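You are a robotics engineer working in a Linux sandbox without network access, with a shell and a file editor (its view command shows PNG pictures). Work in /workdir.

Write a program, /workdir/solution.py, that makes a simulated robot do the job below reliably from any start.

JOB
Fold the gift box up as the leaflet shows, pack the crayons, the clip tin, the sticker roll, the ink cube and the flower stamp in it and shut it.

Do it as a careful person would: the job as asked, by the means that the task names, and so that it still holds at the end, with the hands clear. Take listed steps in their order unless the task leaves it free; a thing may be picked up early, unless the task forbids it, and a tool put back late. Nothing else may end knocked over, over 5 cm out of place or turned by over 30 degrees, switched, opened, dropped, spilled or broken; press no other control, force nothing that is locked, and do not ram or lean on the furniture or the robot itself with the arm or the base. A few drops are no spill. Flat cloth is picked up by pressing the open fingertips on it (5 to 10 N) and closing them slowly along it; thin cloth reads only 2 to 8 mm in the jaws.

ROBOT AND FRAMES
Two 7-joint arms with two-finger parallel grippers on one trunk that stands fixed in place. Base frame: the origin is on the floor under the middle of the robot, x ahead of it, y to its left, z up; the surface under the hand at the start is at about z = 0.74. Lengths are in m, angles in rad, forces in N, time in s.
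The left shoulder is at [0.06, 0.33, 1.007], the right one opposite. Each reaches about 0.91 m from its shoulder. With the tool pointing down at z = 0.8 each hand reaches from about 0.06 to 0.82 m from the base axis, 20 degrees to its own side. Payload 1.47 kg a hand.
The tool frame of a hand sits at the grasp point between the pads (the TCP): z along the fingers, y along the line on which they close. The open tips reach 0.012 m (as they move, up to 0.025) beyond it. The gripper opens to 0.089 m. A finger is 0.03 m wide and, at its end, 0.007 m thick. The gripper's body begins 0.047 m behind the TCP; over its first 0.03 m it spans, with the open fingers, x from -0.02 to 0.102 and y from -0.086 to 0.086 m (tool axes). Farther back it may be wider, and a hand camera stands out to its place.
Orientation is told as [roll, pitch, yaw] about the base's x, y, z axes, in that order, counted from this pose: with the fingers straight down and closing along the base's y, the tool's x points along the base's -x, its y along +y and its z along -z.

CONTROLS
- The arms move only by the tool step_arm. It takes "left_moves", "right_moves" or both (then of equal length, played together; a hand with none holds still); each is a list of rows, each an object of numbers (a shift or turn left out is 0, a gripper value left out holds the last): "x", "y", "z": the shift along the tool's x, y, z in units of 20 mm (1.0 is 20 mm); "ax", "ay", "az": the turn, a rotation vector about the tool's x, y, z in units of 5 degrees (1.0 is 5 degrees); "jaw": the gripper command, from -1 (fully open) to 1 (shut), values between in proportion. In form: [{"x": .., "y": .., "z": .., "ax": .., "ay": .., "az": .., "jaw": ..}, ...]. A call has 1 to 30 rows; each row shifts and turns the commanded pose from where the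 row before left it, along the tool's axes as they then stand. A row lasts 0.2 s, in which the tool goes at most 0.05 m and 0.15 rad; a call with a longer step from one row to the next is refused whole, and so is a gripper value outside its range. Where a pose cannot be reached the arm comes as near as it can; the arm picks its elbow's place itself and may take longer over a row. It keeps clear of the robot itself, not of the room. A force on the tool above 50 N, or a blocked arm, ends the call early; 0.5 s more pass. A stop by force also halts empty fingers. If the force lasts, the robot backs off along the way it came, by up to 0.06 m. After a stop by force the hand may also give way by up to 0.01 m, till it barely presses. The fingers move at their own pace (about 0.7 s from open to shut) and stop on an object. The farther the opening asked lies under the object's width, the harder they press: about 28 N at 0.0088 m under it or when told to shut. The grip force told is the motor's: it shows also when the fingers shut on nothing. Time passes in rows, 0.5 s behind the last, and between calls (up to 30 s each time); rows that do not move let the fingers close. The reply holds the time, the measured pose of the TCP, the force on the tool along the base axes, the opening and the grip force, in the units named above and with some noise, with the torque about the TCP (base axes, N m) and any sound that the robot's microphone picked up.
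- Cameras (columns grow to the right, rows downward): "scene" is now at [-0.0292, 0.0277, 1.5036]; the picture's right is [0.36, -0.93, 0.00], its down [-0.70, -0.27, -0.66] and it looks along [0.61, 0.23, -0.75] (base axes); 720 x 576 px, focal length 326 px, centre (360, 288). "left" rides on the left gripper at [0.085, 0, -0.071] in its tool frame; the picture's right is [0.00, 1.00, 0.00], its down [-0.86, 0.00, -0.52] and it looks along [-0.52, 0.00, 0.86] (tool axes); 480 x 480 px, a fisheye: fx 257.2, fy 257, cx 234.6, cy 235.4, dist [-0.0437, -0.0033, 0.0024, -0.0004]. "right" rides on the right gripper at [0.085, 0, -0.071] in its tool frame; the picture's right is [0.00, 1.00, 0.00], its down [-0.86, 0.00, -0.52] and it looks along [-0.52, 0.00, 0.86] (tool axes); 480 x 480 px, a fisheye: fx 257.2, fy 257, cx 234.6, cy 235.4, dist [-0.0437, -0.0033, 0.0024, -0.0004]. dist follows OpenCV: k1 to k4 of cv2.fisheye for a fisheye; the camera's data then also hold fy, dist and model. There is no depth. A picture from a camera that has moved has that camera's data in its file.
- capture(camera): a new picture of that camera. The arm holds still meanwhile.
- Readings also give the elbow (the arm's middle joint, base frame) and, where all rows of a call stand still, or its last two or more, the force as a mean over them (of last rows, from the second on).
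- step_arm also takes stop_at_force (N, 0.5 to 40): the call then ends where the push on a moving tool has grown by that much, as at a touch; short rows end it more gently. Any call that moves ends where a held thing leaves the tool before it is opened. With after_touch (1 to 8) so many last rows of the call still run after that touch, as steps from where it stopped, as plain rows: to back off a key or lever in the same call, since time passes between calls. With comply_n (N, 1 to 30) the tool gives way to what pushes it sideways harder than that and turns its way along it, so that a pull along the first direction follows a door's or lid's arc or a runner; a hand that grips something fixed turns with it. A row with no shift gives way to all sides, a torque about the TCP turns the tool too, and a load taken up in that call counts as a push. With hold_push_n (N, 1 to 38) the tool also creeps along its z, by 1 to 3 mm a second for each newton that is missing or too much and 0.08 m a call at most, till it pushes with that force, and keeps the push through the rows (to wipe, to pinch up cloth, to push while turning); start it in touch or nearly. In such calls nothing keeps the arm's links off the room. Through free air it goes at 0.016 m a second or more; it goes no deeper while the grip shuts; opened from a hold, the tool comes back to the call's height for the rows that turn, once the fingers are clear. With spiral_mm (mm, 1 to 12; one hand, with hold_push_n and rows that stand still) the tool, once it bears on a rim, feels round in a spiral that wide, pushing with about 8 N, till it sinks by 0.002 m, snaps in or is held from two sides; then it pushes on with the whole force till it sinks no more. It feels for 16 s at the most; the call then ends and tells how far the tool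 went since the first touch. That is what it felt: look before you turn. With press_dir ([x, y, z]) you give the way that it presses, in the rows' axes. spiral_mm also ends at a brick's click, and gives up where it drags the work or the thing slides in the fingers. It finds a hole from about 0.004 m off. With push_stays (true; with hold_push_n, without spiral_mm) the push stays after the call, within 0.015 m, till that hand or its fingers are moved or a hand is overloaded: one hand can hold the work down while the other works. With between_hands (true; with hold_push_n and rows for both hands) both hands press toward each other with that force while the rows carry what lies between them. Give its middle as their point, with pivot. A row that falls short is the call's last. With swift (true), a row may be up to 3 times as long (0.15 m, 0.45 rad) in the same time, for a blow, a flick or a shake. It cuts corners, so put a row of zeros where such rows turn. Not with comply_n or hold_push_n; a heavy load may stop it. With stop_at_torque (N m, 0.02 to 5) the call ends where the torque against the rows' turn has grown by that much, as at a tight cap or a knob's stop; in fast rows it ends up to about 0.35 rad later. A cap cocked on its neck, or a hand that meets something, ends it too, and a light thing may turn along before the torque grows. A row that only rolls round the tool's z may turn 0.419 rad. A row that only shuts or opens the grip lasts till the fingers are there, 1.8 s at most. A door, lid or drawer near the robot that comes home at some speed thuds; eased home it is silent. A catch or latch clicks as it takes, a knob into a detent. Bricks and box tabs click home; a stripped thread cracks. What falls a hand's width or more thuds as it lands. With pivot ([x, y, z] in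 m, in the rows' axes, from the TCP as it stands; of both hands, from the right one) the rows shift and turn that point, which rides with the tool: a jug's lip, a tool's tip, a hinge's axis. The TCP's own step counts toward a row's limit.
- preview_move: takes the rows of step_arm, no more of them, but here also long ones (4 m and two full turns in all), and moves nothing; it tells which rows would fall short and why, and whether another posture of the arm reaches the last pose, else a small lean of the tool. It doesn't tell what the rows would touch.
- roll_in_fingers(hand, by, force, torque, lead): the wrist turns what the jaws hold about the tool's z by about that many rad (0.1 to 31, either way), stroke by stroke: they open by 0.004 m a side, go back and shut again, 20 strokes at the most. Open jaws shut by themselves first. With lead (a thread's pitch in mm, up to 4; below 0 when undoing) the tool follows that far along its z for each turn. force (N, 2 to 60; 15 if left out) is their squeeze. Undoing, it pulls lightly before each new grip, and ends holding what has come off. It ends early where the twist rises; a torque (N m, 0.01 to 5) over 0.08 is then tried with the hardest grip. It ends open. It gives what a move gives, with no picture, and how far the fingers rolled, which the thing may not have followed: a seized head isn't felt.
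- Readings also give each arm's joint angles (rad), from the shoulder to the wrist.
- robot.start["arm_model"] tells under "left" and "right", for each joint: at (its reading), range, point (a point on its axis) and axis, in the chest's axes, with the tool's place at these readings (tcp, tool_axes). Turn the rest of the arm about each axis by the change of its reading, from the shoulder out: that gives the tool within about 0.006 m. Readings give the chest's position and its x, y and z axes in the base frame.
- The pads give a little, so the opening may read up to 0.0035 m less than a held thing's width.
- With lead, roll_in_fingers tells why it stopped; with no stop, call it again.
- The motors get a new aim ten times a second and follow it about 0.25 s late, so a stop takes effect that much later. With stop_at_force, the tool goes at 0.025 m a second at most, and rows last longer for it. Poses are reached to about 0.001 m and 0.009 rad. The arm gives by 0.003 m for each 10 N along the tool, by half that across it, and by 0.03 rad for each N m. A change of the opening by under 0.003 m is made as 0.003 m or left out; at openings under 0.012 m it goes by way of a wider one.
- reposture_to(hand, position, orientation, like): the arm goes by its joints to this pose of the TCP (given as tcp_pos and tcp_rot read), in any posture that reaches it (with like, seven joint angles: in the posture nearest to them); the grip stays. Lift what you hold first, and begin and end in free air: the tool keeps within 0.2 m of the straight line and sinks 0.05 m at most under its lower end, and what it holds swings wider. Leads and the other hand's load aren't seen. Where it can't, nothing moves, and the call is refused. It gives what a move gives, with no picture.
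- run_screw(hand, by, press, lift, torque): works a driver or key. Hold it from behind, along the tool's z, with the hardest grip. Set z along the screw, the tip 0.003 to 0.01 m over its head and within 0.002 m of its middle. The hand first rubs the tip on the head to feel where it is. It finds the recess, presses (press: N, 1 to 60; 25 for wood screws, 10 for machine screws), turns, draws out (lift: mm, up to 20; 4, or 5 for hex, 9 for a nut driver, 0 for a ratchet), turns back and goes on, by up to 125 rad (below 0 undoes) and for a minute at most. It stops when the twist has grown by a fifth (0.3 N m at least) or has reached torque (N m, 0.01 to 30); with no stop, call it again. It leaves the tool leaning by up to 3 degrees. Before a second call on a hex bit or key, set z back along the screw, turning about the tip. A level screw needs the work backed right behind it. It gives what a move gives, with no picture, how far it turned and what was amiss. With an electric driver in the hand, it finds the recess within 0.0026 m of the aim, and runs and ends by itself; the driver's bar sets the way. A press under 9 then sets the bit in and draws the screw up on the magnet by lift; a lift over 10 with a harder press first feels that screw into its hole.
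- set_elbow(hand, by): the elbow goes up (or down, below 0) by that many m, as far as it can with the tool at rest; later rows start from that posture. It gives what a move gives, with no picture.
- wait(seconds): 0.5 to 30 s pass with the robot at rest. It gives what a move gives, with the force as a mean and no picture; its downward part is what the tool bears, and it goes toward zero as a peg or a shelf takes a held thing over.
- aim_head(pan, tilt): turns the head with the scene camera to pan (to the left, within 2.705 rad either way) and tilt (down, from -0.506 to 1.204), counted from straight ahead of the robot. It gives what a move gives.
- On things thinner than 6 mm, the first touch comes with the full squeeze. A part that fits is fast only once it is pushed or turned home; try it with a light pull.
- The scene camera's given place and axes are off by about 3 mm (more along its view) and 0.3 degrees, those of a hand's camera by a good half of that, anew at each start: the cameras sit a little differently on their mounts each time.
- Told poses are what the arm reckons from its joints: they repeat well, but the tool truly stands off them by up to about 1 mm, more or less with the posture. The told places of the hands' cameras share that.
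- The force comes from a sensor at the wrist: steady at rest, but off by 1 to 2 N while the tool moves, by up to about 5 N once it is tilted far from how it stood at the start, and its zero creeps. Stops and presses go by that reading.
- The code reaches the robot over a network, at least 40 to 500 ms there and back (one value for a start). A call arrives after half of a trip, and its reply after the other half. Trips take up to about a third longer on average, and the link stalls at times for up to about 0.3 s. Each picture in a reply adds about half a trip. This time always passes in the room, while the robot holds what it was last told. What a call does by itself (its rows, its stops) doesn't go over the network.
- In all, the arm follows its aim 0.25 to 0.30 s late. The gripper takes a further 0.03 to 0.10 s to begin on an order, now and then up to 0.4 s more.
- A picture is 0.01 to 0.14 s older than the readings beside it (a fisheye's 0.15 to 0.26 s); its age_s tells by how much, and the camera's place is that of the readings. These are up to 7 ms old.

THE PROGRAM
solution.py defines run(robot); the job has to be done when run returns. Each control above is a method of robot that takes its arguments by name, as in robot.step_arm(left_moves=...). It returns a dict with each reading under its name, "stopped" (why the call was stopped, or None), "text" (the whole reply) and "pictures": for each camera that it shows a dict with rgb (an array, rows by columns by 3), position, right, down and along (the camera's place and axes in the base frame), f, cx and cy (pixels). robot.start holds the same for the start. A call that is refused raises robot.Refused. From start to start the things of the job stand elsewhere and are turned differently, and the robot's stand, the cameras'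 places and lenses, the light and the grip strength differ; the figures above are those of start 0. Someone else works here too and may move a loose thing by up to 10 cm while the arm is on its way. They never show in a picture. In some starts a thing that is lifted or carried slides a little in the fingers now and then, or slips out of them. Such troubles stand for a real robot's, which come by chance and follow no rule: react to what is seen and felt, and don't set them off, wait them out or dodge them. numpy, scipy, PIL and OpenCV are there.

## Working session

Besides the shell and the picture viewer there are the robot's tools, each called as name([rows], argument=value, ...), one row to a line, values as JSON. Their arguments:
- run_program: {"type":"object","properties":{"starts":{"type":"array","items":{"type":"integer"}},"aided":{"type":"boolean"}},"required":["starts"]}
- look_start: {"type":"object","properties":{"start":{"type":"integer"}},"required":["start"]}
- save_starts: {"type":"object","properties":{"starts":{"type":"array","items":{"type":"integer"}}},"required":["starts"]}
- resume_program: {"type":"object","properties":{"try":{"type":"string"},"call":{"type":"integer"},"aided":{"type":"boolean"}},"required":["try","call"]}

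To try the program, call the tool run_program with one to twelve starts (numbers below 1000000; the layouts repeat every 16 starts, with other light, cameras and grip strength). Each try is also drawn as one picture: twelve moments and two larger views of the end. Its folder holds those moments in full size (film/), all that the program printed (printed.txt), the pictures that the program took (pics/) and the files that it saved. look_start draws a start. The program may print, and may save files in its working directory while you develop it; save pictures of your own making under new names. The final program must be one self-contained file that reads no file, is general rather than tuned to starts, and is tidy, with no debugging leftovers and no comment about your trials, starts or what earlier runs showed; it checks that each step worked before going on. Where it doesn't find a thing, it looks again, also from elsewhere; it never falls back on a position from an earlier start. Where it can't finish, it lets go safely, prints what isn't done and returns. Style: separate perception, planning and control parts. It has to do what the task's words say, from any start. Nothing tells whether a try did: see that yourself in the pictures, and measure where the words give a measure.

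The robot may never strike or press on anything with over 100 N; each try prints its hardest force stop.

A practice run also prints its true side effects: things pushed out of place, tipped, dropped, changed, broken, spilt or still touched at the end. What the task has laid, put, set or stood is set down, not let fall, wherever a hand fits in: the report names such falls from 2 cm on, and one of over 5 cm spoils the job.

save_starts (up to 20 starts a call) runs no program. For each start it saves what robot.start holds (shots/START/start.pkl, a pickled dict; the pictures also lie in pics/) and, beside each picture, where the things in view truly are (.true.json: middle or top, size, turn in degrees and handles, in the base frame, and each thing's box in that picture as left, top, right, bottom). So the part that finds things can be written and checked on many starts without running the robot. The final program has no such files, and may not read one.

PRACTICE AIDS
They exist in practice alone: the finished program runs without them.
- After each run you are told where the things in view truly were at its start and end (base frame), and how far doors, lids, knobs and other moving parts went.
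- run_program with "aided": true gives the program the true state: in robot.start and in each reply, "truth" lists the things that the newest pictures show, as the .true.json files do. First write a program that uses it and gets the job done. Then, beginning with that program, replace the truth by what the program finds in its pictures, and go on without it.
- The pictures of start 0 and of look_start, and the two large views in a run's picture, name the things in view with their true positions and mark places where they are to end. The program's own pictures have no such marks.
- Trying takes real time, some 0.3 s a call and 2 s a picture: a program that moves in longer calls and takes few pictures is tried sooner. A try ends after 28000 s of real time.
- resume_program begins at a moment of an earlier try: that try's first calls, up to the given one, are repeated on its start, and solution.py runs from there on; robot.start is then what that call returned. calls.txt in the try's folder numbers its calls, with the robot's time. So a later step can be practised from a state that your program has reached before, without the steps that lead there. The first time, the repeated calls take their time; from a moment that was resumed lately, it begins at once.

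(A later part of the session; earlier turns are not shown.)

```bash
cd /workdir; cat src/p4_steps.py
```

```text
# ======================================================================================
# Control: the steps of the job
# ======================================================================================

HOME = {"left": Pose(vec(390, 400, 380), ori(15), OPEN), "right": Pose(vec(390, -280, 380), ori(), OPEN)}
LEFT_ELBOW_OUT = [1.0, -0.7, -0.8, 2.0, -0.5, 1.7, -2.6]
HEAD_AIMS = ((0.2, 0.95), (0.35, 0.85), (0.05, 1.05))
PARKED = Pose(vec(-20, 230, 150), ori(0, -10))
FROM_SIDE = Pose(vec(0, -150, 200), ori(0, 20), OPEN)
FROM_TOP = Pose(vec(45, -52, 195), ori(-90, 20), OPEN)
FROM_BEHIND = Pose(vec(40, -90, 220), ori(-170, 15), OPEN)
FROM_FRONT = Pose(vec(-50, -120, 180), ori(-30, 15), OPEN)
WORK_AREA = vec(450, -100)
LID_HINGE = BACK_HINGE + Z * WALL


class Work:
    """The hands, and what has been seen of the table, the box and the things."""

    def __init__(self, robot):
        self.hands, self.tints, self.mount = Hands(robot), [], np.zeros(6)
        self.table = self.box = self.goal = None
        self.things, self.bumps = {}, []

    def believe(self, box):
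        self.box, self.hands.place = box, box.place

    def view(self, pose=None):
        """A picture from the right hand, which first goes to the pose if there is one."""
        if pose is not None:
            self.hands.go(right=pose, still=1)
        return View(self.hands.picture("right"), self.tints, self.mount)

    def look(self, poses, folds=(), calibrate=False):
        """See where the box stands and measure the folds, which are given with their expected angles."""
        views = [self.view(pose) for pose in poses]
        for another in (FROM_FRONT, FROM_SIDE.shifted(Z * 50), None):
            box = measure_box(views, self.box.with_folds(dict(folds)), list(folds), self.mount if calibrate else None)
            if box:
                self.hands.set_right_elbow()
                return self.believe(box)
            if another:
                views.append(self.view(another))
        raise Failed("the box is not to be seen")

    def park_left(self, pose=PARKED):
        self.hands.go(left=pose)
        self.hands.reposture("left")

    def move_box(self, stage):
        """By the wall that the left hand holds, draw the box to the best place for this stage."""
        place = choose_place(self.table, stage, self.box.place)
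        u, v, yaw = relative(place, self.box.place)
        self.hands.go(left=self.hands.aim("left").swung(turn(Z, yaw), 0).shifted(vec(u, v, 0)), step=12, swing=3)
        self.believe(Box(place, self.box.folds))

    def withdraw(self):
        """Let go, and take the hands up and to their own sides, as far as that can be done."""
        hands = self.hands
        for hand in ("right", "left"):
            with contextlib.suppress(Failed):
                hands.let_go(hand)
        for hand, rest in (("right", FROM_SIDE), ("left", PARKED)) if self.box else ():
            u, v, z = hands.pose(hand).tip
            with contextlib.suppress(Failed):
                hands.go(**{hand: [Pose(vec(u, v, max(z, 90))), Pose(rest.tip), rest]})
            hands.reposture(hand)

    def unfolded(self, least, *names):
        return [name for name in names if self.box.angle(name) < least]


# ---- Laying the blank where both hands can work on it ----

def survey(work):
    """With the arms out of the way, map the table and find the blank."""
    hands = work.hands
    hands.place = np.zeros(3)
    hands.go(**HOME)
    hands.reposture("left", LEFT_ELBOW_OUT)
    hands.set_right_elbow()
    for pan, tilt in HEAD_AIMS:
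        hands.call("aim_head", pan=pan, tilt=tilt)
        scene = View(hands.picture("scene"), [])
        work.table = TableMap(scene)
        box = find_blank(scene, work.table)
        if box:
            work.goal = choose_place(work.table, SIDES_STAGE, box.place)
            found = {name: find_thing(scene, name, WORK_AREA, 330) for name in THINGS}
            work.things = {name: matches[0].lie for name, matches in found.items() if matches}
            return work.believe(box)
    raise Failed("the flat box is not to be seen")


def slide(hands, grips, route):
    """Press on both side flaps and slide the blank, a little too far as it lags behind the fingers.

    Tells whether it went all the way; a finger can jam on the card.
    """
    hands.press(11, **grips)
    start, paths, last = {hand: hands.aim(hand) for hand in SIDE}, {hand: [] for hand in SIDE}, np.zeros(3)
    for place in route:
        move = relative(place, hands.place) * [1.2, 1.2, 1.35]
        count = int(np.linalg.norm((move - last) / [12, 12, 3.5])) + 1
        for u, v, yaw in np.linspace(last, move, count + 1)[1:]:
            for hand, grip in grips.items():
                paths[hand].append(start[hand].shifted(turn(Z, yaw) @ grip.tip - grip.tip + vec(u, v, 0)))
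        last = move
    jammed = hands.go(**paths, touch=25, still=1)
    hands.lift(*SIDE)
    return not jammed


def lay_out(work):
    hands = work.hands
    survey(work)
    for _ in range(5):
        route = slide_route(work.table, work.box.place, work.goal)
        grips = slide_grips([work.box.place] + route)
        hands.go(**{hand: grip.shifted(Z * 70) for hand, grip in grips.items()}, still=1)
        seen = fit_box([work.view()], work.box, mount=work.mount.copy())
        if seen.support["all"] < 0.6 or np.linalg.norm(seen.place - work.box.place) > 15:
            survey(work)
            continue
        if not near(work.box.place, work.goal, 20, 6):
            if not slide(hands, grips, route):
                survey(work)
                continue
            work.believe(Box(work.goal))
        work.park_left()
        work.look([FROM_BEHIND, FROM_TOP, FROM_SIDE], calibrate=True)
        if near(work.box.place, work.goal, 30, 10):
            return
    raise Failed("the flat box does not slide to where it can be folded")


# ---- Side walls and ears ----

RIGHT_HINGE = -V * HALF_WIDTH + Z * SKIN
BESIDE_BLANK = pad_at(vec(0, 141, 2), ori(0, -4), OPEN, -V)


def pin(hands, hand, v, lean, **other):
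    """Hold the card down with shut fingers, while the other hand goes to its pose."""
    axes = ori(0, -lean * SIDE[hand])
    pose = Pose(vec(0, v * SIDE[hand], CARD + tip_drop(axes)), axes, 0)
    hands.go(**{hand: pose.shifted(Z * 65)}, **other)
    hands.press(20, **{hand: pose})


def crease_right(hands):
    """With the right flap held down, push on the blank's far edge and raise all the rest by it."""
    def edge(angle):
        return polar(RIGHT_HINGE, V, angle, 2 * HALF_WIDTH + WALL, -1.0)

    def carried(angle, push):
        return Pose(start + edge(angle) - edge(0) - give @ polar(0, V, angle, push))

    hands.go(left=BESIDE_BLANK, ease=True, still=2)
    zero, give = hands.force("left"), hands.give("left")
    hands.seek("left", -Z, 1.5, zero)
    touching = hands.aim("left").shifted(V * (HALF_WIDTH + WALL - 141))
    hands.go(left=[touching, touching.shifted(-give @ V * 3)], step=3, still=2)
    hands.seek("left", -V, 6, zero)
    start = hands.pose("left").tip
    hands.go(left=[carried(a, 6) for a in (1, 2.5, 4.5, 7.5, 11, *np.linspace(15, 48, 8))]
             + [carried(a, 5) for a in (42, 36, 30, 24, 19)] + [carried(16, 0), carried(16, -20)], step=20)


def crease_left(hands, goal):
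    """Scoop up the raised left flap, pinch it and fold it up while drawing the blank to the goal."""
    def scoop(angle, along, opening=OPEN):
        return pad_at(polar(RIGHT_HINGE, V, angle, along, -SKIN), ori(0, -40), opening, -V)

    def pinched(angle):
        return Pose(polar(RIGHT_HINGE, V, angle, 202), ori(0, angle - 90), 0)

    hands.go(left=[scoop(15, 255), scoop(9, 250), scoop(1.35, 245)], ease=True)
    hands.go(left=[scoop(*p) for p in ((1.45, 227), (2, 218), (5, 214), (10, 211), (16, 207))]
             + [scoop(a, 202) for a in (22, 29, 36, 43, 50)] + [scoop(50, 202, 45), scoop(50, 202, 15), pinched(50)],
             step=20, still=2)
    hands.expect_grip("left", 1.2, 6, "the left flap")
    hands.go(left=[pinched(a) for a in (55, 60, 65, 70, 65, 60, 55, 50)])
    hands.lift("right", by=vec(0, -25, 70))
    move = relative(goal, hands.place) + V * 11
    path = []
    for share in np.linspace(0, 1, 13)[1:]:
        angle, hinge = 50 + 45 * share, polar(RIGHT_HINGE, V, 50.3 - 50 * share, 2 * HALF_WIDTH)
        pose = Pose(polar(hinge, V, angle, 18.8), ori(0, angle - 90))
        path.append(pose.swung(turn(Z, move[2] * share), 0).shifted(move * [share, share, 0]))
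    hands.go(left=path)
    hands.place = goal
    tip = hands.aim("left").tip
    hands.go(left=[Pose(tip + V * 5, ori(0, -10)), Pose(tip + vec(0, 8, 5), ori(0, -20), 45), Pose(vec(0, 125, 75))],
             step=15)


def crease_sides(work):
    """Bend both side flaps off the table, so that a finger gets under them."""
    if work.unfolded(14, "right side"):
        pin(work.hands, "right", 116, 25, left=BESIDE_BLANK.shifted(Z * 48))
        crease_right(work.hands)
    else:
        pin(work.hands, "right", 116, 25, left=BESIDE_BLANK.shifted(vec(0, 15, 70)))
    crease_left(work.hands, work.goal)
    work.box.place = work.goal
    work.park_left()
    work.look([FROM_TOP, FROM_SIDE], {"left side": 46, "right side": 25})
    if work.unfolded(14, "left side", "right side"):
        raise Failed("the side flaps stay flat")


def fold_side(hands, hand, rest):
    """Push a side wall over as far as it goes, so that it springs back to upright."""
    out = V * SIDE[hand]
    hinge = out * HALF_WIDTH + Z * SKIN

    def finger(angle):
        if angle < 60:
            edge = polar(hinge, out, angle, WALL, -SKIN)
            return edge + out * 4 - Z * min(edge[2] - 3, 11)
        return polar(hinge, out, angle, np.interp(angle, (100, 130), (33, 38)), -SKIN) + out * 4 - Z * 2.3

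    pin(hands, OTHER[hand], 40, 15, **{hand: Pose(out * 160 + Z * 80, ori(0, -30 * SIDE[hand]), 0)})
    hands.go(**{hand: [Pose(out * 150 + Z * 45), Pose(finger(rest - 10) + out * 8)]}, ease=True)
    give = hands.give(hand)
    pushes = [(a, 2) for a in np.arange(rest, 136, 7)]
    pushes += [(140, 6), (143, 10), (146, 14), (149, 18), (152, 20), (153, 21)]
    path = [Pose(finger(a) + give @ (polar(0, out, a, 0, push) - out * 3 * (a < 60))) for a, push in pushes]
    hands.go(**{hand: path}, still=6)
    hands.go(**{hand: [Pose(finger(140)), Pose(finger(95) + Z * 15), Pose(out * 125 + Z * 70)]})
    hands.lift(OTHER[hand], by=Z * 80)


def ears(*hands):
    return [f"{hand} {end} ear" for hand in hands for end in ("front", "back")]


def fold_sides(work):
    for hand in ("right", "left"):
        if work.unfolded(76, hand + " side"):
            fold_side(work.hands, hand, np.clip(work.box.angle(hand + " side"), 20, 45))
    work.park_left()
    work.look([FROM_TOP, FROM_SIDE], {"left side": 82, "right side": 82, **dict.fromkeys(ears(*SIDE), -31)})
    if work.unfolded(76, "left side", "right side"):
        raise Failed("a side wall does not stay up")


def crimp_ear(hands, hand, end, gap):
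    """Sweep an ear round with one finger and squeeze it against its wall, so that it stays square."""
    out, ahead = V * SIDE[hand], U * end
    hinge = out * HALF_WIDTH + ahead * EAR_HINGE

    def sweep(angle, opening=None, height=7):
        along, back = ahead * cosd(angle) - out * sind(angle), out * cosd(angle) + ahead * sind(angle)
        point = (hinge + along * np.interp(angle, (25, 80, 110, 160), (46, 33, 33, 38))
                 + back * (SKIN + 15.3 * abs(back[0])) + out * 8 * np.clip(3 * back @ out, 0, 1)
                 + Z * (height + np.interp(angle, (20, 70), (1.5, 3))))
        axes = ori(0, -SIDE[hand] * np.interp(angle, (20, 70), (10, 0)))
        return pad_at(point, axes, opening or np.interp(angle, (30, 80), (0, 44)), out)

    def squeeze(opening):
        return pad_at(hinge - ahead * 22 + out * SKIN + Z * 11, ori(), opening, -out)

    def release(angle):
        """The pad's edge stays well short of the ear's end, which would wedge between the fingers."""
        return pad_at(hinge + ahead * (15 + 33 * cosd(angle)) - out * 33 * sind(angle) + Z * 11, ori(),
                      33 * sind(angle) + 6, out)

    hands.go(**{hand: [sweep(-65, height=65), sweep(-65)]}, ease=True)
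    hands.go(**{hand: [sweep(a) for a in (*range(-55, 16, 10), *range(25, 116, 15))]
                + [sweep(128, 36), squeeze(27), squeeze(gap)]}, step=25, still=2)
    hands.go(**{hand: [release(a) for a in (152, 135, 115, 95)] + [sweep(75, 44), sweep(75, 44, 70)]}, step=25)


def crimp_ears(work, hand):
    for name, end, gap in zip(ears(hand), (-1, 1), (17, 13)):
        if work.unfolded(77, name):
            crimp_ear(work.hands, hand, end, gap if work.box.angle(name) < 40 else gap - 3)


def fold_left_ears(work):
    hands = work.hands
    pin(hands, "right", 40, 15, left=Pose(vec(-60, 150, 90), ori(0, -10), 0))
    crimp_ears(work, "left")
    hands.lift("right", by=Z * 80)
    work.park_left([hands.aim("left").shifted(Z * 30), PARKED])
    work.look([FROM_TOP, FROM_SIDE], {"left side": 82, **dict.fromkeys(ears("left"), 86)})
    if work.unfolded(77, *ears("left")):
        raise Failed("a left ear does not stay in")


def hold_left_wall(work):
    hands, grip = work.hands, Pose(vec(10, HALF_WIDTH, 16), ori(180), 36)
    if hands.aim("left").tip[2] > 50:
        hands.go(left=[grip.shifted(vec(0, 50, 100)), grip.shifted(Z * 55)])
        hands.go(left=grip, ease=True)
        hands.go(left=[grip.opened(18), grip.opened(0)], still=2)
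        work.box.folds["left side"] = 90
    hands.expect_grip("left", 1.2, 6, "the left wall")


def straighten_right_wall(hands):
    wide, pinch = Pose(vec(0, -HALF_WIDTH - 16, 18), ori(), 60), Pose(vec(0, -HALF_WIDTH + 1, 18), ori(), 6)
    hands.go(right=[wide.shifted(Z * 55), wide], ease=True)
    hands.go(right=[pinch] * 4 + [wide, wide, wide.shifted(Z * 55)], step=6)


def fold_right_ears(work):
    hold_left_wall(work)
    work.look([FROM_SIDE])
    if work.unfolded(76, "right side"):
        straighten_right_wall(work.hands)
    crimp_ears(work, "right")
    work.hands.go(right=work.hands.aim("right").shifted(Z * 30))
    work.look([FROM_FRONT, FROM_SIDE], {"right side": 82, **dict.fromkeys(ears("right"), 85)})
    if work.unfolded(77, *ears("right")) or work.unfolded(76, "right side"):
        raise Failed("the right wall and its ears do not stay square")


# ---- Front wall ----

RIM_HINGE = FRONT_HINGE + Z * 43.2


def raise_front(hands):
    """Tip the box back to get a finger under the front panel, and push that upright."""
    def behind(edge, lean, overlap):
        axes = ori(90, 24, -lean)
        return Pose(edge + axes[:, 2] * overlap - axes[:, 1] * np.sign(axes[0, 1]) * 7.5, axes, 0)

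    def edge(angle):
        return polar(FRONT_HINGE, -U, angle, 91.4, -SKIN)

    def pushing(angle):
        return behind(edge(angle) + U * min(6, angle / 10), np.interp(angle, (45, 84), (28, 0)),
                      np.interp(angle, (45, 90), (16, 9)))

    def tipped(pose, angle):
        return pose.swung(turn(V, angle), U * HALF_DEPTH)

    held, under = hands.aim("left"), behind(turn(V, 12) @ (edge(0) - U * HALF_DEPTH) + vec(HALF_DEPTH, 0, -5), 28, 16)
    hands.go(right=Pose(vec(20, -110, 170), ori(90), 0))
    hands.set_right_elbow(-0.5)
    hands.go(left=tipped(held, 12), right=under.shifted(vec(-22, 0, 45)))
    hands.go(right=[under.shifted(-U * 22), under], step=20, ease=True)
    hands.go(left=[tipped(held, a) for a in (9, 6, 3, 0)] + [held.shifted(-Z * 1.5)],
             right=[pushing(a) for a in (29, 30, 32, 35, 42, 49, 56, 63, 70, 77, 84, 90)], step=20, still=1)


def roll_over(hands):
    """Push the top of the front panel over the ears, then draw it down against the wall with the far finger."""
    def over(angle, opening=0):
        point = (polar(RIM_HINGE, -U, 90 + angle, np.interp(angle, (14, 48), (41, 33)), -SKIN)
                 + U * np.interp(angle, (0, 15, 70), (6, 10, 3)))
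        return Pose(point - U * (opening / 2 + 7.5) + Z * 6.1 * min(1, angle / 40), ori(90, 24), opening)

    def astride(angle, along):
        hinge = polar(RIM_HINGE, -U, 90 + min(angle - 12, 98), 6.5)
        point, roll = polar(hinge, -U, 90 + angle, along, -SKIN), np.interp(angle, (90, 135), (24, 14))
        opening = point[0] + np.interp(angle, (105, 125), (79, 73))
        return pad_at(point + U + Z * 15 * sind(roll), ori(90, roll), opening, -U)

    hands.go(right=[over(a) for a in (7, 14, 21, 28, 28, 38, 48, 58, 68)] + [over(72, 18), over(76, 35), over(84, 35)],
             step=15, still=1)
    hands.go(right=[astride(*p) for p in ((95, 26), (105, 28), (115, 31), (125, 35), (135, 38), (145, 41), (152, 43))],
             step=15, still=1)
    hands.go(right=round_front_wall(6, 8, 31), step=5, swing=2.3)
    hands.go(right=[round_front_wall(*p) for p in ((5, 8, 26), (5, 8, 22), (6, 6, 19), (7, 4, 16), (8, 2, 13))])


def round_front_wall(height, pitch, opening):
    """The fingers on both sides of the doubled wall, the far one pressing at this height."""
    point = vec(opening - 72 - (43 - height) * sind(max(pitch, 0)), 0, height + 3.6)
    return pad_at(point, ori(90, 14, pitch), opening, -U)


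def squeeze_front(hands):
    """Squeeze the doubled wall, rocking the hand, until it is so thin that its tabs stand over their slots."""
    for height, pitch in [(10, 1)] + [(13, 4), (13, -2)] * 8:
        hands.go(right=round_front_wall(height, pitch, 10).opened(0), still=2)
        if hands.opening("right") < 9.9:
            break
    hands.expect_grip("right", 7, 14, "the doubled front wall")
    hands.bear("right", 8)


def latch_front(hands):
    """Press on the wall's top and ease the squeeze, until both tabs click into their slots."""
    def latched():
        return hands.clicks - clicks >= 2

    clicks, loose, squeezed = hands.clicks, hands.aim("left").opened(30), round_front_wall(10, 0, 10)
    top = Pose(vec(-67, 58, 46.5 + tip_drop(ori(180, -30))), ori(180, -30), 0)
    squeeze_front(hands)
    hands.go(left=[loose, loose.shifted(Z * 60), top.shifted(vec(0, 15, 30))])
    for opening in (14, 18, 14, 24):
        hands.press(12, left=top)
        hands.go(right=squeezed.opened(opening), still=3)
        if latched():
            break
        hands.go(left=top.shifted(Z * 8), step=5)
        squeeze_front(hands)
    hands.bear("left", 8)
    hands.go(right=[squeezed.opened(30)] * 3 + [squeezed.opened(30).backed(65)])
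    hands.lift("left", by=vec(0, 40, 60))
    if not latched():
        raise Failed("the tabs do not click into their slots")


def fold_front(work):
    hands = work.hands
    hold_left_wall(work)
    work.move_box(FRONT_STAGE)
    raise_front(hands)
    roll_over(hands)
    latch_front(hands)
    hands.go(left=PARKED._replace(axes=ori(200, -15)), right=FROM_SIDE)
    hands.reposture("left")
    work.box.folds.update({**dict.fromkeys(["left side", "right side", *ears(*SIDE)], 89), "rim": 85, "inner": 95})
    work.look([FROM_SIDE, FROM_TOP], {"front": 89})
    if work.unfolded(84, "front"):
        raise Failed("the front wall does not stay up")


# ---- Back wall, wings and tuck ----

def hold_front_wall(hands):
    grip = Pose(vec(-68.35, 48, 19), ori(-90, -22), 40)
    hands.go(left=grip.backed(75), right=FROM_SIDE._replace(axes=ori(-90, 30)).shifted(U * 80))
    hands.go(left=grip, ease=True)
    hands.go(left=[grip.opened(22), grip.opened(0)], still=2)
    hands.expect_grip("left", 7, 13, "the front wall")


def raise_lid(hands):
    """Tip the box forward to get a finger under the right wing, and push the lid upright."""
    def under(corner, overlap):
        axes = ori(-90, 40)
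        point = corner + axes[:, 2] * overlap / sind(40) - axes[:, 0] * np.sign(axes[1, 0]) * 15
        return pad_at(point, axes, OPEN, -U)

    def corner(angle):
        return polar(BACK_HINGE, U, angle, 125, -SKIN) - V * 122

    def tipped(pose, angle):
        return pose.swung(turn(V, -angle), -U * 73)

    grip, raised = hands.aim("left"), turn(V, -12) @ (corner(0) + U * 73) - vec(73, 0, 14)
    hands.go(left=tipped(grip, 12), right=under(raised, -15))
    hands.go(right=under(raised, 9), step=15, still=1)
    hands.go(left=[tipped(grip, a) for a in (9, 6, 3, 0)] + [grip.shifted(-Z * 1.5)],
             right=[under(corner(a), np.interp(a, (24, 60), (10, 15)))
                    for a in (24, 25, 27, 31, 37, 44, 51, 58, 65, 72, 79, 85, 90)], step=20, still=1)


def wing_pose(hand, angle, opening=0, forward=0.0, outward=31):
    """Fingers on a wing of the upright lid, with the wing folded by `angle`."""
    side, swing = SIDE[hand], turn(Z, angle * SIDE[hand])
    point = LID_HINGE + V * side * LID_HALF_WIDTH + Z * 96 + swing @ (V * side * outward - U * forward)
    return Pose(point, swing @ ori(90 * side, -20 * side), opening)


def tuck_pose(hand, opening=0, back=90.0, lean=0.0):
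    """Fingers on the tuck, with back wall and lid in line at the angle `back`."""
    hinge = polar(BACK_HINGE, U, back, WALL + LID_LENGTH) + V * 50 * SIDE[hand]
    return Pose(polar(hinge, U, 90 + lean, 12), turn(V, -lean) @ ori(-90 * SIDE[hand], -22 * SIDE[hand]), opening)


def take_tuck(hands, hand, via):
    hands.go(**{hand: via + [tuck_pose(hand, 50).backed(50)]})
    hands.go(**{hand: [tuck_pose(hand, opening) for opening in (50, 14, 0)]}, step=20, still=2)
    hands.expect_grip(hand, 1.2, 6, "the tuck")
    hands.bear(hand, 5)


def fold_wing(hands, hand):
    """Twist the pinched wing forward, then squeeze it against the lid so that it stays square."""
    side = SIDE[hand]

    def astride(angle, opening=None):
        swing, half = turn(Z, (angle / 2 - 90) * side), 90 - angle / 2
        point = LID_HINGE + V * side * LID_HALF_WIDTH + Z * 94 + swing @ V * side * (14 - 25 * cosd(half))
        span = 50 * sind(half) + CARD * cosd(half)
        return Pose(point, swing @ ori(90, -20 * side), span if opening is None else opening)

    hands.expect_grip(hand, 1.2, 6, f"the {hand} wing")
    there_and_back = (*np.linspace(0, 125, 9)[1:], 125, *np.linspace(125, 70, 6))
    hands.go(**{hand: [wing_pose(hand, a) for a in there_and_back]}, still=1)
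    loose, round_it = wing_pose(hand, 70, 26), astride(60, 76)
    hands.go(**{hand: [loose, loose.backed(42), loose.backed(42).shifted(V * side * 45),
                       round_it.shifted(vec(20, 62 * side, 40)), round_it.shifted(vec(40, 28 * side, 0))]})
    hands.go(**{hand: round_it}, step=20, still=1)
    hands.go(**{hand: [astride(a) for a in (65, 80, 95, 110, 125, 140, 152)] + [astride(170, 0)]}, step=15, still=3)
    hands.expect_grip(hand, 4.2, 10, f"the folded {hand} wing")
    hands.go(**{hand: [astride(140), astride(110), astride(85), astride(80, 60),
                       astride(80, 60).shifted(vec(0, 25 * side, 36))]}, step=20, still=1)


def fold_lid(work):
    """Raise the back wall and fold wings and tuck, while one hand or the other holds the lid upright."""
    hands = work.hands
    hold_front_wall(hands)
    work.move_box(LID_STAGE)
    raise_lid(hands)
    hands.go(right=[wing_pose("right", 0, *grip) for grip in ((OPEN, 43, 31), (40, 18.6, 0), (14, 5, 0), (0, 0, 0))],
             step=20, still=2)
    hands.expect_grip("right", 1.2, 6, "the lid")
    hands.bear("right", 5)
    loose = hands.pose("left").opened(36)
    take_tuck(hands, "left", [loose, loose.backed(75), Pose(vec(-40, 130, 210), ori(270, -22), 50)])
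    hands.go(right=[wing_pose("right", 0, *grip) for grip in ((0, 0, 0), (20, 0, 0), (20, 0, 31), (0, 0, 31))],
             step=20, still=2)
    fold_wing(hands, "right")
    take_tuck(hands, "right", [Pose(vec(60, -115, 225), ori(90, 22), 50)])
    hands.go(left=[tuck_pose("left"), tuck_pose("left", 30), tuck_pose("left", 30).backed(50),
                   Pose(vec(50, 135, 250), ori(180, -20), 40), wing_pose("left", 0, 40).backed(60)])
    hands.go(left=[wing_pose("left", 0, opening) for opening in (40, 14, 0)], step=20, still=2)
    fold_wing(hands, "left")
    hands.go(left=Pose(vec(-20, 240, 250), ori(160, -15), 26))
    hands.go(right=[tuck_pose("right", 0, 90 - 50 * share, 55 * share) for share in np.linspace(0.1, 1, 10)], still=1)
    hands.go(right=[tuck_pose("right", 0, 40 + 5 * share, 55 - 40 * share) for share in np.linspace(0.25, 1, 4)]
             + [tuck_pose("right", 30, 45, 15), tuck_pose("right", 30, 45, 15).backed(60)], still=1)
    work.look([FROM_SIDE, FROM_FRONT], {"back": 41, "tuck": 54, "left wing": 92, "right wing": 92})
    if work.unfolded(25, "back", "tuck") or work.unfolded(80, "left wing", "right wing"):
        raise Failed("the lid's folds do not stay")
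```

```bash
cd /workdir; cat src/dbg.py; cat src/exp.py; cat tmp/tt.py tmp/tv.py tmp/sh.py tmp/crop.py st.sh lg.sh pk.sh
```

```text
# ================= development layer (not part of the final program) =================
import pickle, sys, time, glob, builtins, traceback, os
np.set_printoptions(precision=1,suppress=True,linewidth=200)
_log=open('log.txt','w'); _jl=open('joints.txt','w')
def log(*a): builtins.print(*a,file=_log,flush=True)
SHORT={'left side':'SL','right side':'SR','front':'F','rim':'T','inner':'I','back':'B','lid':'Lid','left front ear':'eLF','right front ear':'eRF','left back ear':'eLB','right back ear':'eRB','left wing':'wL','right wing':'wR','tuck':'Tk'}
PIV={'left side':(0,91.6),'right side':(0,-91.6),'front wall':(-71.6,0),'back wall':(71.6,0)}
NAMES={'front wall':'front','wall top':'rim','inner wall':'inner','back wall':'back','lid flap':'tuck','left lid wing':'left wing','right lid wing':'right wing'}
def truth_pose(T):
    b=T['gift box']; A=[(0,0)]; Bq=[b['centre'][:2]]; y=np.radians(wrap(b['yaw']+90))
    for n,p in PIV.items():
        t=T.get('gift box '+n)
        if t: A.append(p); Bq.append(t['pivot'][:2])
    A=np.array(A)/1000; Bq=np.array(Bq); a=A-A.mean(0); q=Bq-Bq.mean(0)
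    if len(A)>2: y=np.clip(np.arctan2((a[:,0]*q[:,1]-a[:,1]*q[:,0]).sum(),(a*q).sum()),y-0.0087,y+0.0087)
    c,s=np.cos(y),np.sin(y); return np.r_[(Bq.mean(0)-np.array([[c,-s],[s,c]])@A.mean(0))*1000,np.degrees(y)]
def truth_folds(T): return {NAMES.get(n[9:],n[9:]):t['now'] for n,t in T.items() if 'now' in t}
class D: at={}; n=0; T={}; known={}; shots=[]; work=None; step=''
def _where():
    f=sys._getframe(2); out=[]
    while f and len(out)<2:
        n=f.f_code.co_name
        if n not in('go','_play','call','_call','picture','view','_look','_view','run','_run','<listcomp>','attempt'): out.append(n)
        f=f.f_back
    return '<'.join(out)
def _angs(h):
    if 'gift box' not in D.T: return ''
    b=D.T['gift box']; c=turn(Z,-h.place[2])@(truth_pose(D.T)-h.place)
    return ' '.join('%s=%.0f'%a for a in sorted((SHORT[n],a) for n,a in truth_folds(D.T).items() if abs(a)>1.5))+' box %.0f,%.0f y%.0f t%.0f'%(*c,b['tilt'])
_call0=Hands.call
def _call(self,control,**k):
    D.n+=1; c0=self.clicks; r=_call0(self,control,**k); tr=r.get('truth')
    if tr:
        D.T={t['name']:t for t in (tr.get('things',tr) if isinstance(tr,dict) else tr)}; D.known.update(truth_folds(D.T))
        for n in THINGS:
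            t=D.T.get(n)
            if t:
                c=np.r_[np.array(t['centre'])*1000-TABLE_TOP,t['yaw'],t['tilt']]; o=D.at.get(n); D.at[n]=c
                if self.carrying and n==D.step[9:]: p=self._measured('right',self.opening('right')); log('  HELD',((c[:3]-p.tip)@p.axes).round(),'tilt',t['tilt'])
                elif o is not None and np.linalg.norm((c-o)[:3])>3: log('  MOVED',n,o,c)
    f=lambda v:','.join('%.1f'%x for x in v)
    if control!='capture':
        log('#%d'%D.n,_where(),*['|%s %s F %s o%.1f'%(h[0],f(self._measured(h,self.opening(h) if self.opening(h)>13 else 0).into(self.place).tip),f(self.force(h)),self.opening(h)) for h in SIDE if h+'_moves' in k or np.linalg.norm(self.force(h))>3],'|',_angs(self) if not D.step.startswith('pack') else _angs(self).split('box')[-1])
    if control!='capture': _jl.write('#%d %s L %s e%s R %s e%s\n'%(D.n,_where(),*[np.round(self.reading[h+q],2).tolist() for h in SIDE for q in('_joint angles','_elbow')])); _jl.flush()
    for l in r['text'].split('\n'):
        if re.search('heard|reach|stopped|short',l): log('    !!',l[:200])
    if 'out of reach' in r['text']: log('    joints',r['left_joint angles'],r['right_joint angles'])
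    if control=='capture':
        p=dict(r['pictures'][k['camera']]); D.shots.append(dict(n=D.n,step=D.step,where=_where(),pic=p,T=dict(D.T),known=dict(D.known),place=self.place.copy(),mount=D.work.mount.copy(),aims={h:tuple(a) for h,a in self.aims.items()},folds=dict(D.work.box.folds) if D.work.box else None))
    return r
Hands.call=_call
_play0=Hands._play
def _play(self,frames,options):
    r=_play0(self,frames,options)
    for h in frames[-1]:
        e=turn(Z,-self.place[2])@(self.pose(h).tip*0+self._measured(h,self.aims[h].opening).tip-self.aims[h].tip)
        if np.linalg.norm(self.force(h))<2 and np.linalg.norm(e)>1.8 and frames[-1] is frames[-2:][0] and len(frames)>1: log('    drift',h,e)
    return r
Hands._play=_play
_look0=Work.look
def _look(self,poses,folds=(),calibrate=False):
    t=time.process_time(); n0=len(D.shots); exp=self.box.with_folds(dict(folds))
    try: _look0(self,poses,folds,calibrate); b=self.box
    except Failed:
        b=None
        if not USE_TRUTH: raise
    finally:
        for s in D.shots[n0:]: s.update(group=D.shots[n0]['n'],expected=(exp.place,exp.folds),free=list(folds))
    tp=truth_pose(D.T) if 'gift box' in D.T else None
    if b: log('  LOOK',D.step,'views',len(D.shots)-n0,'err',b.place-tp if tp is not None else b.place,'sup %.2f'%b.support['all'],*['%s %.0f/%.0f(%.1f)'%(SHORT[n],b.angle(n),D.known.get(n,-99),b.support[n]) for n in folds],'%.1fs'%(time.process_time()-t),*(['mount',self.mount] if calibrate else []))
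    else: log('  LOOK FAILED',D.step)
    if USE_TRUTH and tp is not None: self.believe(Box(tp,{**exp.folds,**{n:D.known[n] for n in folds if n in truth_folds(D.T)}}))
Work.look=_look
def _err(l):
    t=D.T.get(l.name)
    return ['err',l.middle-(np.array(t['centre'])*1000-TABLE_TOP),'yaw %.0f'%(0 if THINGS[l.name].round else wrap(np.degrees(np.arctan2(l.axes[1,0],l.axes[0,0]))-t['yaw'],THINGS[l.name].symmetry)),'tilt %.0f/%.0f'%(l.tilt(),t['tilt'])] if t else ['tilt %.0f'%l.tilt()]
_tri0=triangulate
def triangulate(ms,box):
    t=time.process_time(); r=_tri0(ms,box)
    if ms is sys._getframe(1).f_locals.get('matches') and len(ms)>1: log('  TRI',[[round(float(m.misfit),1) for m in x] for x in ms],*([r.lie.name,r.lie.into(box.place).middle,'mis %.2f'%r.misfit,*_err(r.lie)] if r else ['none']),'%.1fs'%(time.process_time()-t))
    return r
_over0=overhang
def overhang(*a):
    r=_over0(*a); log('  OVER %.1f'%r); return r
_plan0=plan_transfer
def plan_transfer(*a):
    t=time.process_time(); r=_plan0(*a); log('  PLAN',*[x for p in r for x in(p.tip,attitude('right',p.axes),p.opening)],'%.1fs'%(time.process_time()-t)); return r
_way0=free_spot
def free_spot(*a):
    r=_way0(*a); log('  ASIDE',a[0].name,a[0].middle,np.array(r)); return r
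def _state(w): return dict(n=D.n,known=D.known,mount=w.mount,table=w.table.__dict__ if w.table else None,box=(w.box.place,w.box.folds) if w.box else None,goal=w.goal,things={n:tuple(l) for n,l in w.things.items()},place=w.hands.place,clicks=w.hands.clicks,aims={h:tuple(a) for h,a in w.hands.aims.items()},model=w.hands.model,tcp=w.hands.reading['right_tcp_pos'],time=w.hands.reading['time_s'],extra={k:v for k,v in w.__dict__.items() if k not in('hands','mount','scene','table','box','goal','things','bumps')})
_init0=Work.__init__
def _init(self,robot):
    _init0(self,robot); D.work=self
    if robot.start['time_s']>0:
        best=min(((abs(s['time']-robot.start['time_s'])+1000*np.abs(np.subtract(s['tcp'],robot.start['right_tcp_pos'])).sum(),i,s) for f in glob.glob('/workdir/runs/%s/state.pkl'%RESUME) for i,s in pickle.load(open(f,'rb')).items() if s['time']<robot.start['time_s']+3),key=lambda x:x[0])
        log('resume',best[:2]); s=best[2]; del STEPS[:best[1]]; D.n=s['n']; D.known=s['known']; D.first=best[1]
        self.mount=s['mount']; self.table=TableMap.__new__(TableMap); self.table.__dict__=s['table']; self.box=Box(*s['box']); self.goal=s['goal']; self.things={n:Lie(*l) if isinstance(l,tuple) else lying(n,l,l[2]) for n,l in s['things'].items()}; self.__dict__.update(s['extra'])
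        h=self.hands; h.place=s['place']; h.clicks=s['clicks']; h.model=s['model']
        if best[0]<3: h.aims={k:Pose(*a) for k,a in s['aims'].items()}
        else: self.hands.go(right=Pose(h.pose('right').tip))
Work.__init__=_init
_states={}
def _wrap(i,task,step):
    def f(work):
        D.step=task; log('== STEP',i,task,'from call',D.n,'t=%.0f'%work.hands.reading['time_s'])
        if i not in _states: _states[i]=pickle.loads(pickle.dumps(_state(work))); pickle.dump(_states,open('state.pkl','wb'))
        if i>=STOP_AT: raise SystemExit
        try: step(work)
        except Exception as e: log('== TROUBLE',task,repr(e)); raise
    return f
STEPS[:]=[s._replace(action=_wrap(i,s[0],s[1])) for i,s in enumerate(STEPS)]
_run=run
def run(robot):
    try: _run(robot)
    except SystemExit: pass
    finally:
        log('== END calls',D.n,'t=%.0f'%D.work.hands.reading['time_s']); pickle.dump(D.shots,open('shots.pkl','wb'))

# practice only: turn each thing over on the tray to see its underside
def run(robot):
    work=Work(robot); hands=work.hands; D.step='x'
    try:
        for name in ('clip tin','ink cube'):
            lie=locate(work,name); w=THINGS[name].width
            yaw=np.degrees(np.arctan2(lie.axes[1,0],lie.axes[0,0])); yaw=wrap(yaw+90,90)-90
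            for k in range(2):
                hands.picture('right'); c=D.at[name]; p=lying(name,c[:3]).into(hands.place).middle; p[2]=c[2]+1
                a=Pose(p,ori(yaw)@turn(V,-35),w+20); b=Pose(p*[1,1,0]+Z*(w/2+9),ori(yaw)@turn(V,38),w-9)
                hands.go(right=a.shifted(Z*70)); hands.go(right=a,touch=8,still=1)
                hands.go(right=[a.opened(w+2),a.opened(w-9)],still=2)
                hands.go(right=[Pose(p+Z*30),b.shifted(Z*20),b],still=1,step=15)
                hands.go(right=[b.opened(w+14)]*4+[b.opened(w+14).shifted(Z*80)])
                for pose in vantages(p,work.box): work.view(pose)
                log(name,D.at[name])
    finally: pickle.dump(D.shots,open('shots.pkl','wb'))
# offline: re-run find/triangulate on the look_round pictures of a run
exec(open('/workdir/tmp/tv.py').read())
for run in sys.argv[1:]:
    S=pickle.load(open(glob.glob('/workdir/runs/%s/shots.pkl'%run)[0],'rb')); tints=[]; groups=[]
    for s in S:
        s['v']=View(s['pic'],tints,s['mount']) if s['pic'].get('model')=='fisheye' else None
        if s['where'].startswith('look_round'):
            if groups and s['n']-groups[-1][-1]['n']<=3 and len(groups[-1])<3: groups[-1].append(s)
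            else: groups.append([s])
    for g in groups:
        if len(g)<3: continue
        name=g[0]['step'][9:]; t=g[-1]['T'].get(name)
        if not t: continue
        c=np.array(t['centre'])*1000-TABLE_TOP; box=Box(g[0]['place'],g[0]['folds']); t0=time.time()
        ms=[find_thing(s['v'],name,c,200,box) for s in g]; r=triangulate(ms,box)
        print(run,g[0]['n'],name,lying(name,c).into(box.place).middle[:2],'z%.0f tilt %.0f'%(c[2],t['tilt']),[len(m) for m in ms],*(['mis %.2f'%r.misfit,'err',turn(Z,-box.place[2])@(r.lie.middle-c),'tilt %.0f'%r.lie.tilt(),'top',r.lie.into(box.place).axes[:,2]] if r else ['none']),'%.1fs'%(time.time()-t0))
import sys,glob,pickle,time,builtins
exec("".join(open("/workdir/src/"+f).read() for f in ("p0_geometry.py","p1_see.py","p2_plan.py")))
sys.path.insert(0,'/workdir/tmp')
PIV={'left side':(0,91.6),'right side':(0,-91.6),'front wall':(-71.6,0),'back wall':(71.6,0)}
NAMES={'front wall':'front','wall top':'rim','inner wall':'inner','back wall':'back','lid flap':'tuck','left lid wing':'left wing','right lid wing':'right wing'}
np.set_printoptions(precision=1,suppress=True,linewidth=200)
def truth_pose(T):
    b=T['gift box']; A=[(0,0)]; Bq=[b['centre'][:2]]; y=np.radians(b['yaw']+90)
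    for n,p in PIV.items():
        t=T.get('gift box '+n)
        if t: A.append(p); Bq.append(t['pivot'][:2])
    A=np.array(A)/1000; Bq=np.array(Bq); a=A-A.mean(0); q=Bq-Bq.mean(0)
    if len(A)>2: y=np.clip(np.arctan2((a[:,0]*q[:,1]-a[:,1]*q[:,0]).sum(),(a*q).sum()),y-0.0087,y+0.0087)
    c,s=np.cos(y),np.sin(y); return np.r_[(Bq.mean(0)-np.array([[c,-s],[s,c]])@A.mean(0))*1000,np.degrees(y)]
def truth_folds(T): return {NAMES.get(n[9:],n[9:]):t['now'] for n,t in T.items() if 'now' in t}
def draw(view,box,tag=''):
    im=cv2.resize(np.ascontiguousarray(view.picture['rgb'][...,::-1]),None,fx=2,fy=2,interpolation=cv2.INTER_CUBIC)
    e=Edges(view,box).search(box,3); ok=e.seen&(np.abs(e.misfit(box))<1.8)
    for p,l,o in zip(e.pixels(box),e.lines,ok): cv2.circle(im,tuple(np.round((p*2+0.5)*8).astype(int)),12,((255,255,0) if l else (0,255,0)) if o else (0,0,255),-1,shift=3)
    cv2.putText(im,tag,(4,24),0,0.9,(0,255,255),2); return im
# sheet of saved pictures: sh.py out cols run:call[,call..] ...
exec(open('/workdir/tmp/tv.py').read())
ims=[]
for a in sys.argv[3:]:
    r,c=a.split(':'); S=pickle.load(open(glob.glob('/workdir/runs/%s/shots.pkl'%r.replace('s','_start',1))[0],'rb'))
    for s in S:
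        if c=='all' or str(s['n']) in c.split(','):
            im=np.ascontiguousarray(s['pic']['rgb'][...,::-1]); im=np.ascontiguousarray(cv2.resize(im,(480*im.shape[1]//im.shape[0],480))[:,-480:]); cv2.putText(im,'%s #%d %s'%(r,s['n'],s['where']),(4,14),0,0.45,(0,255,255),1); ims.append(im)
cols=int(sys.argv[2])
while len(ims)%cols: ims.append(ims[0]*0)
cv2.imwrite(sys.argv[1],np.vstack([np.hstack(ims[i:i+cols]) for i in range(0,len(ims),cols)]))
# crop.py out cols size run:calls:name ... : crops round a thing (true place)
exec(open('/workdir/tmp/tv.py').read())
ims=[]; R=int(sys.argv[3])
for a in sys.argv[4:]:
    r,c,name=a.split(':'); S=pickle.load(open(glob.glob('/workdir/runs/%s/shots.pkl'%r.replace('s','_start',1))[0],'rb'))
    for s in S:
        if str(s['n']) in c.split(','):
            n=[k for k in THINGS if name in k][0]; v=View(s['pic'],[],s['mount']); t=s['T'].get(n)
            x,y=(v.project(np.array(t['centre'])*1000-TABLE_TOP) if t else vec(240,200)).astype(int)
            im=cv2.copyMakeBorder(np.ascontiguousarray(s['pic']['rgb'][...,::-1]),R,R,R,R,0)[y:y+2*R,x:x+2*R]
            im=cv2.resize(im,(240,240),interpolation=cv2.INTER_CUBIC); cv2.putText(im,'%s #%d'%(r,s['n']),(4,14),0,0.45,(0,255,255),1); ims.append(im)
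cols=int(sys.argv[2])
while len(ims)%cols: ims.append(ims[0]*0)
cv2.imwrite(sys.argv[1],np.vstack([np.hstack(ims[i:i+cols]) for i in range(0,len(ims),cols)]))
#!/bin/bash
# st.sh run-glob : troubles and the end state of each run
for d in /workdir/runs/$1; do echo "$(basename $d): $(tail -1 $d/log.txt | cut -c8-) | $(grep -v '^$' $d/printed.txt | cut -c1-170 | tr '\n' '|' | cut -c1-600) $(grep -c ASIDE $d/log.txt | sed 's/^0$//') $(grep -h thud $d/log.txt | wc -l | sed 's/^0$//;s/^[0-9].*/thud&/')"; done
#!/bin/bash
# lg.sh N [grep -v pattern] : logs of the last N runs
for d in $(ls -d /workdir/runs/* | tail -$1); do echo "== $d"; grep -v "${2:-XXXX}" $d/log.txt | sed -E "s/<[a-z_]+ / /; ${S:-}" | cut -c1-${W:-200}; grep -A30 Traceback $d/printed.txt | grep -v "^ *[~^]*$" | tail -7 | cut -c1-160; done
#!/bin/bash
# pk.sh run-glob : short log of the packing
for d in /workdir/runs/$1; do echo "=== $(basename $d)"; sed -n '/STEP [0-9]* pack/,$p' $d/log.txt | egrep "STEP|ASIDE|TRI|OVER|MOVED|TROUBLE|END|!!|LOOK|HELD${2:+|$2}" | grep -v "as much as was asked" | sed -E 's/ +/ /g; s/\[ /[/g; s/== STEP [0-9]+ //; s/ from call//' | uniq | cut -c1-130 | awk '/^ (OVER|HELD|MOVED)/{printf "%s;",$0; next}{printf "\n%s",$0}'; echo; grep -A30 Traceback $d/printed.txt | tail -5; done
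```

```bash
cd /workdir; python3 tmp/crop.py /tmp/c.png 6 50 079s121:298,300,302,305,307:stamp 080s109:199,201,203,218,220,222:cube; ls runs | tail -20; grep -n "" runs/080_start109/log.txt | grep -i "ink cube\|clip tin" | head -20
```

```text
073_start96
073_start97
074_start104
075_start104
076_start104
077_start109
077_start110
077_start111
077_start112
077_start113
077_start114
077_start115
077_start116
077_start117
077_start118
077_start119
077_start121
078_start110
079_start121
080_start109
4:  TRI [[0.1], [0.1]] clip tin [  74.5 -195.7   12.5] mis 0.22 err [-0.4 -1.2 -0.5] yaw 0 tilt 0/0 0.0s
9:  MOVED clip tin [ 506.  -34.   14. -108.    1.] [ 507.  -31.   29. -126.   72.]
11:  MOVED clip tin [ 507.  -31.   29. -126.   72.] [ 506.  -36.   26. -145.   81.]
16:clip tin [ 506.  -36.   26. -145.   81.]
19:  MOVED clip tin [ 506.  -36.   26. -145.   81.] [ 506.  -34.   29. -144.   81.]
21:  MOVED clip tin [ 506.  -34.   29. -144.   81.] [506. -38.  33.  92. 155.]
23:  MOVED clip tin [506. -38.  33.  92. 155.] [506. -45.  13.  91. 180.]
28:clip tin [506. -45.  13.  91. 180.]
31:  TRI [[0.2], [0.3]] ink cube [  28.4 -272.5   13. ] mis 0.41 err [-0.4 -0.2  0. ] yaw -0 tilt 0/0 0.0s
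36:  MOVED ink cube [ 464. -112.   15. -124.    0.] [ 464. -114.   27. -124.   73.]
38:  MOVED ink cube [ 464. -114.   27. -124.   73.] [ 461. -118.   21.   51.   90.]
43:ink cube [ 461. -118.   21.   51.   90.]
47:  MOVED ink cube [ 461. -117.   22. -165.   90.] [ 461. -118.   27.   56.  163.]
49:  MOVED ink cube [ 461. -118.   27.   56.  163.] [ 459. -122.   13.   56.  180.]
54:ink cube [ 459. -122.   13.   56.  180.]
```

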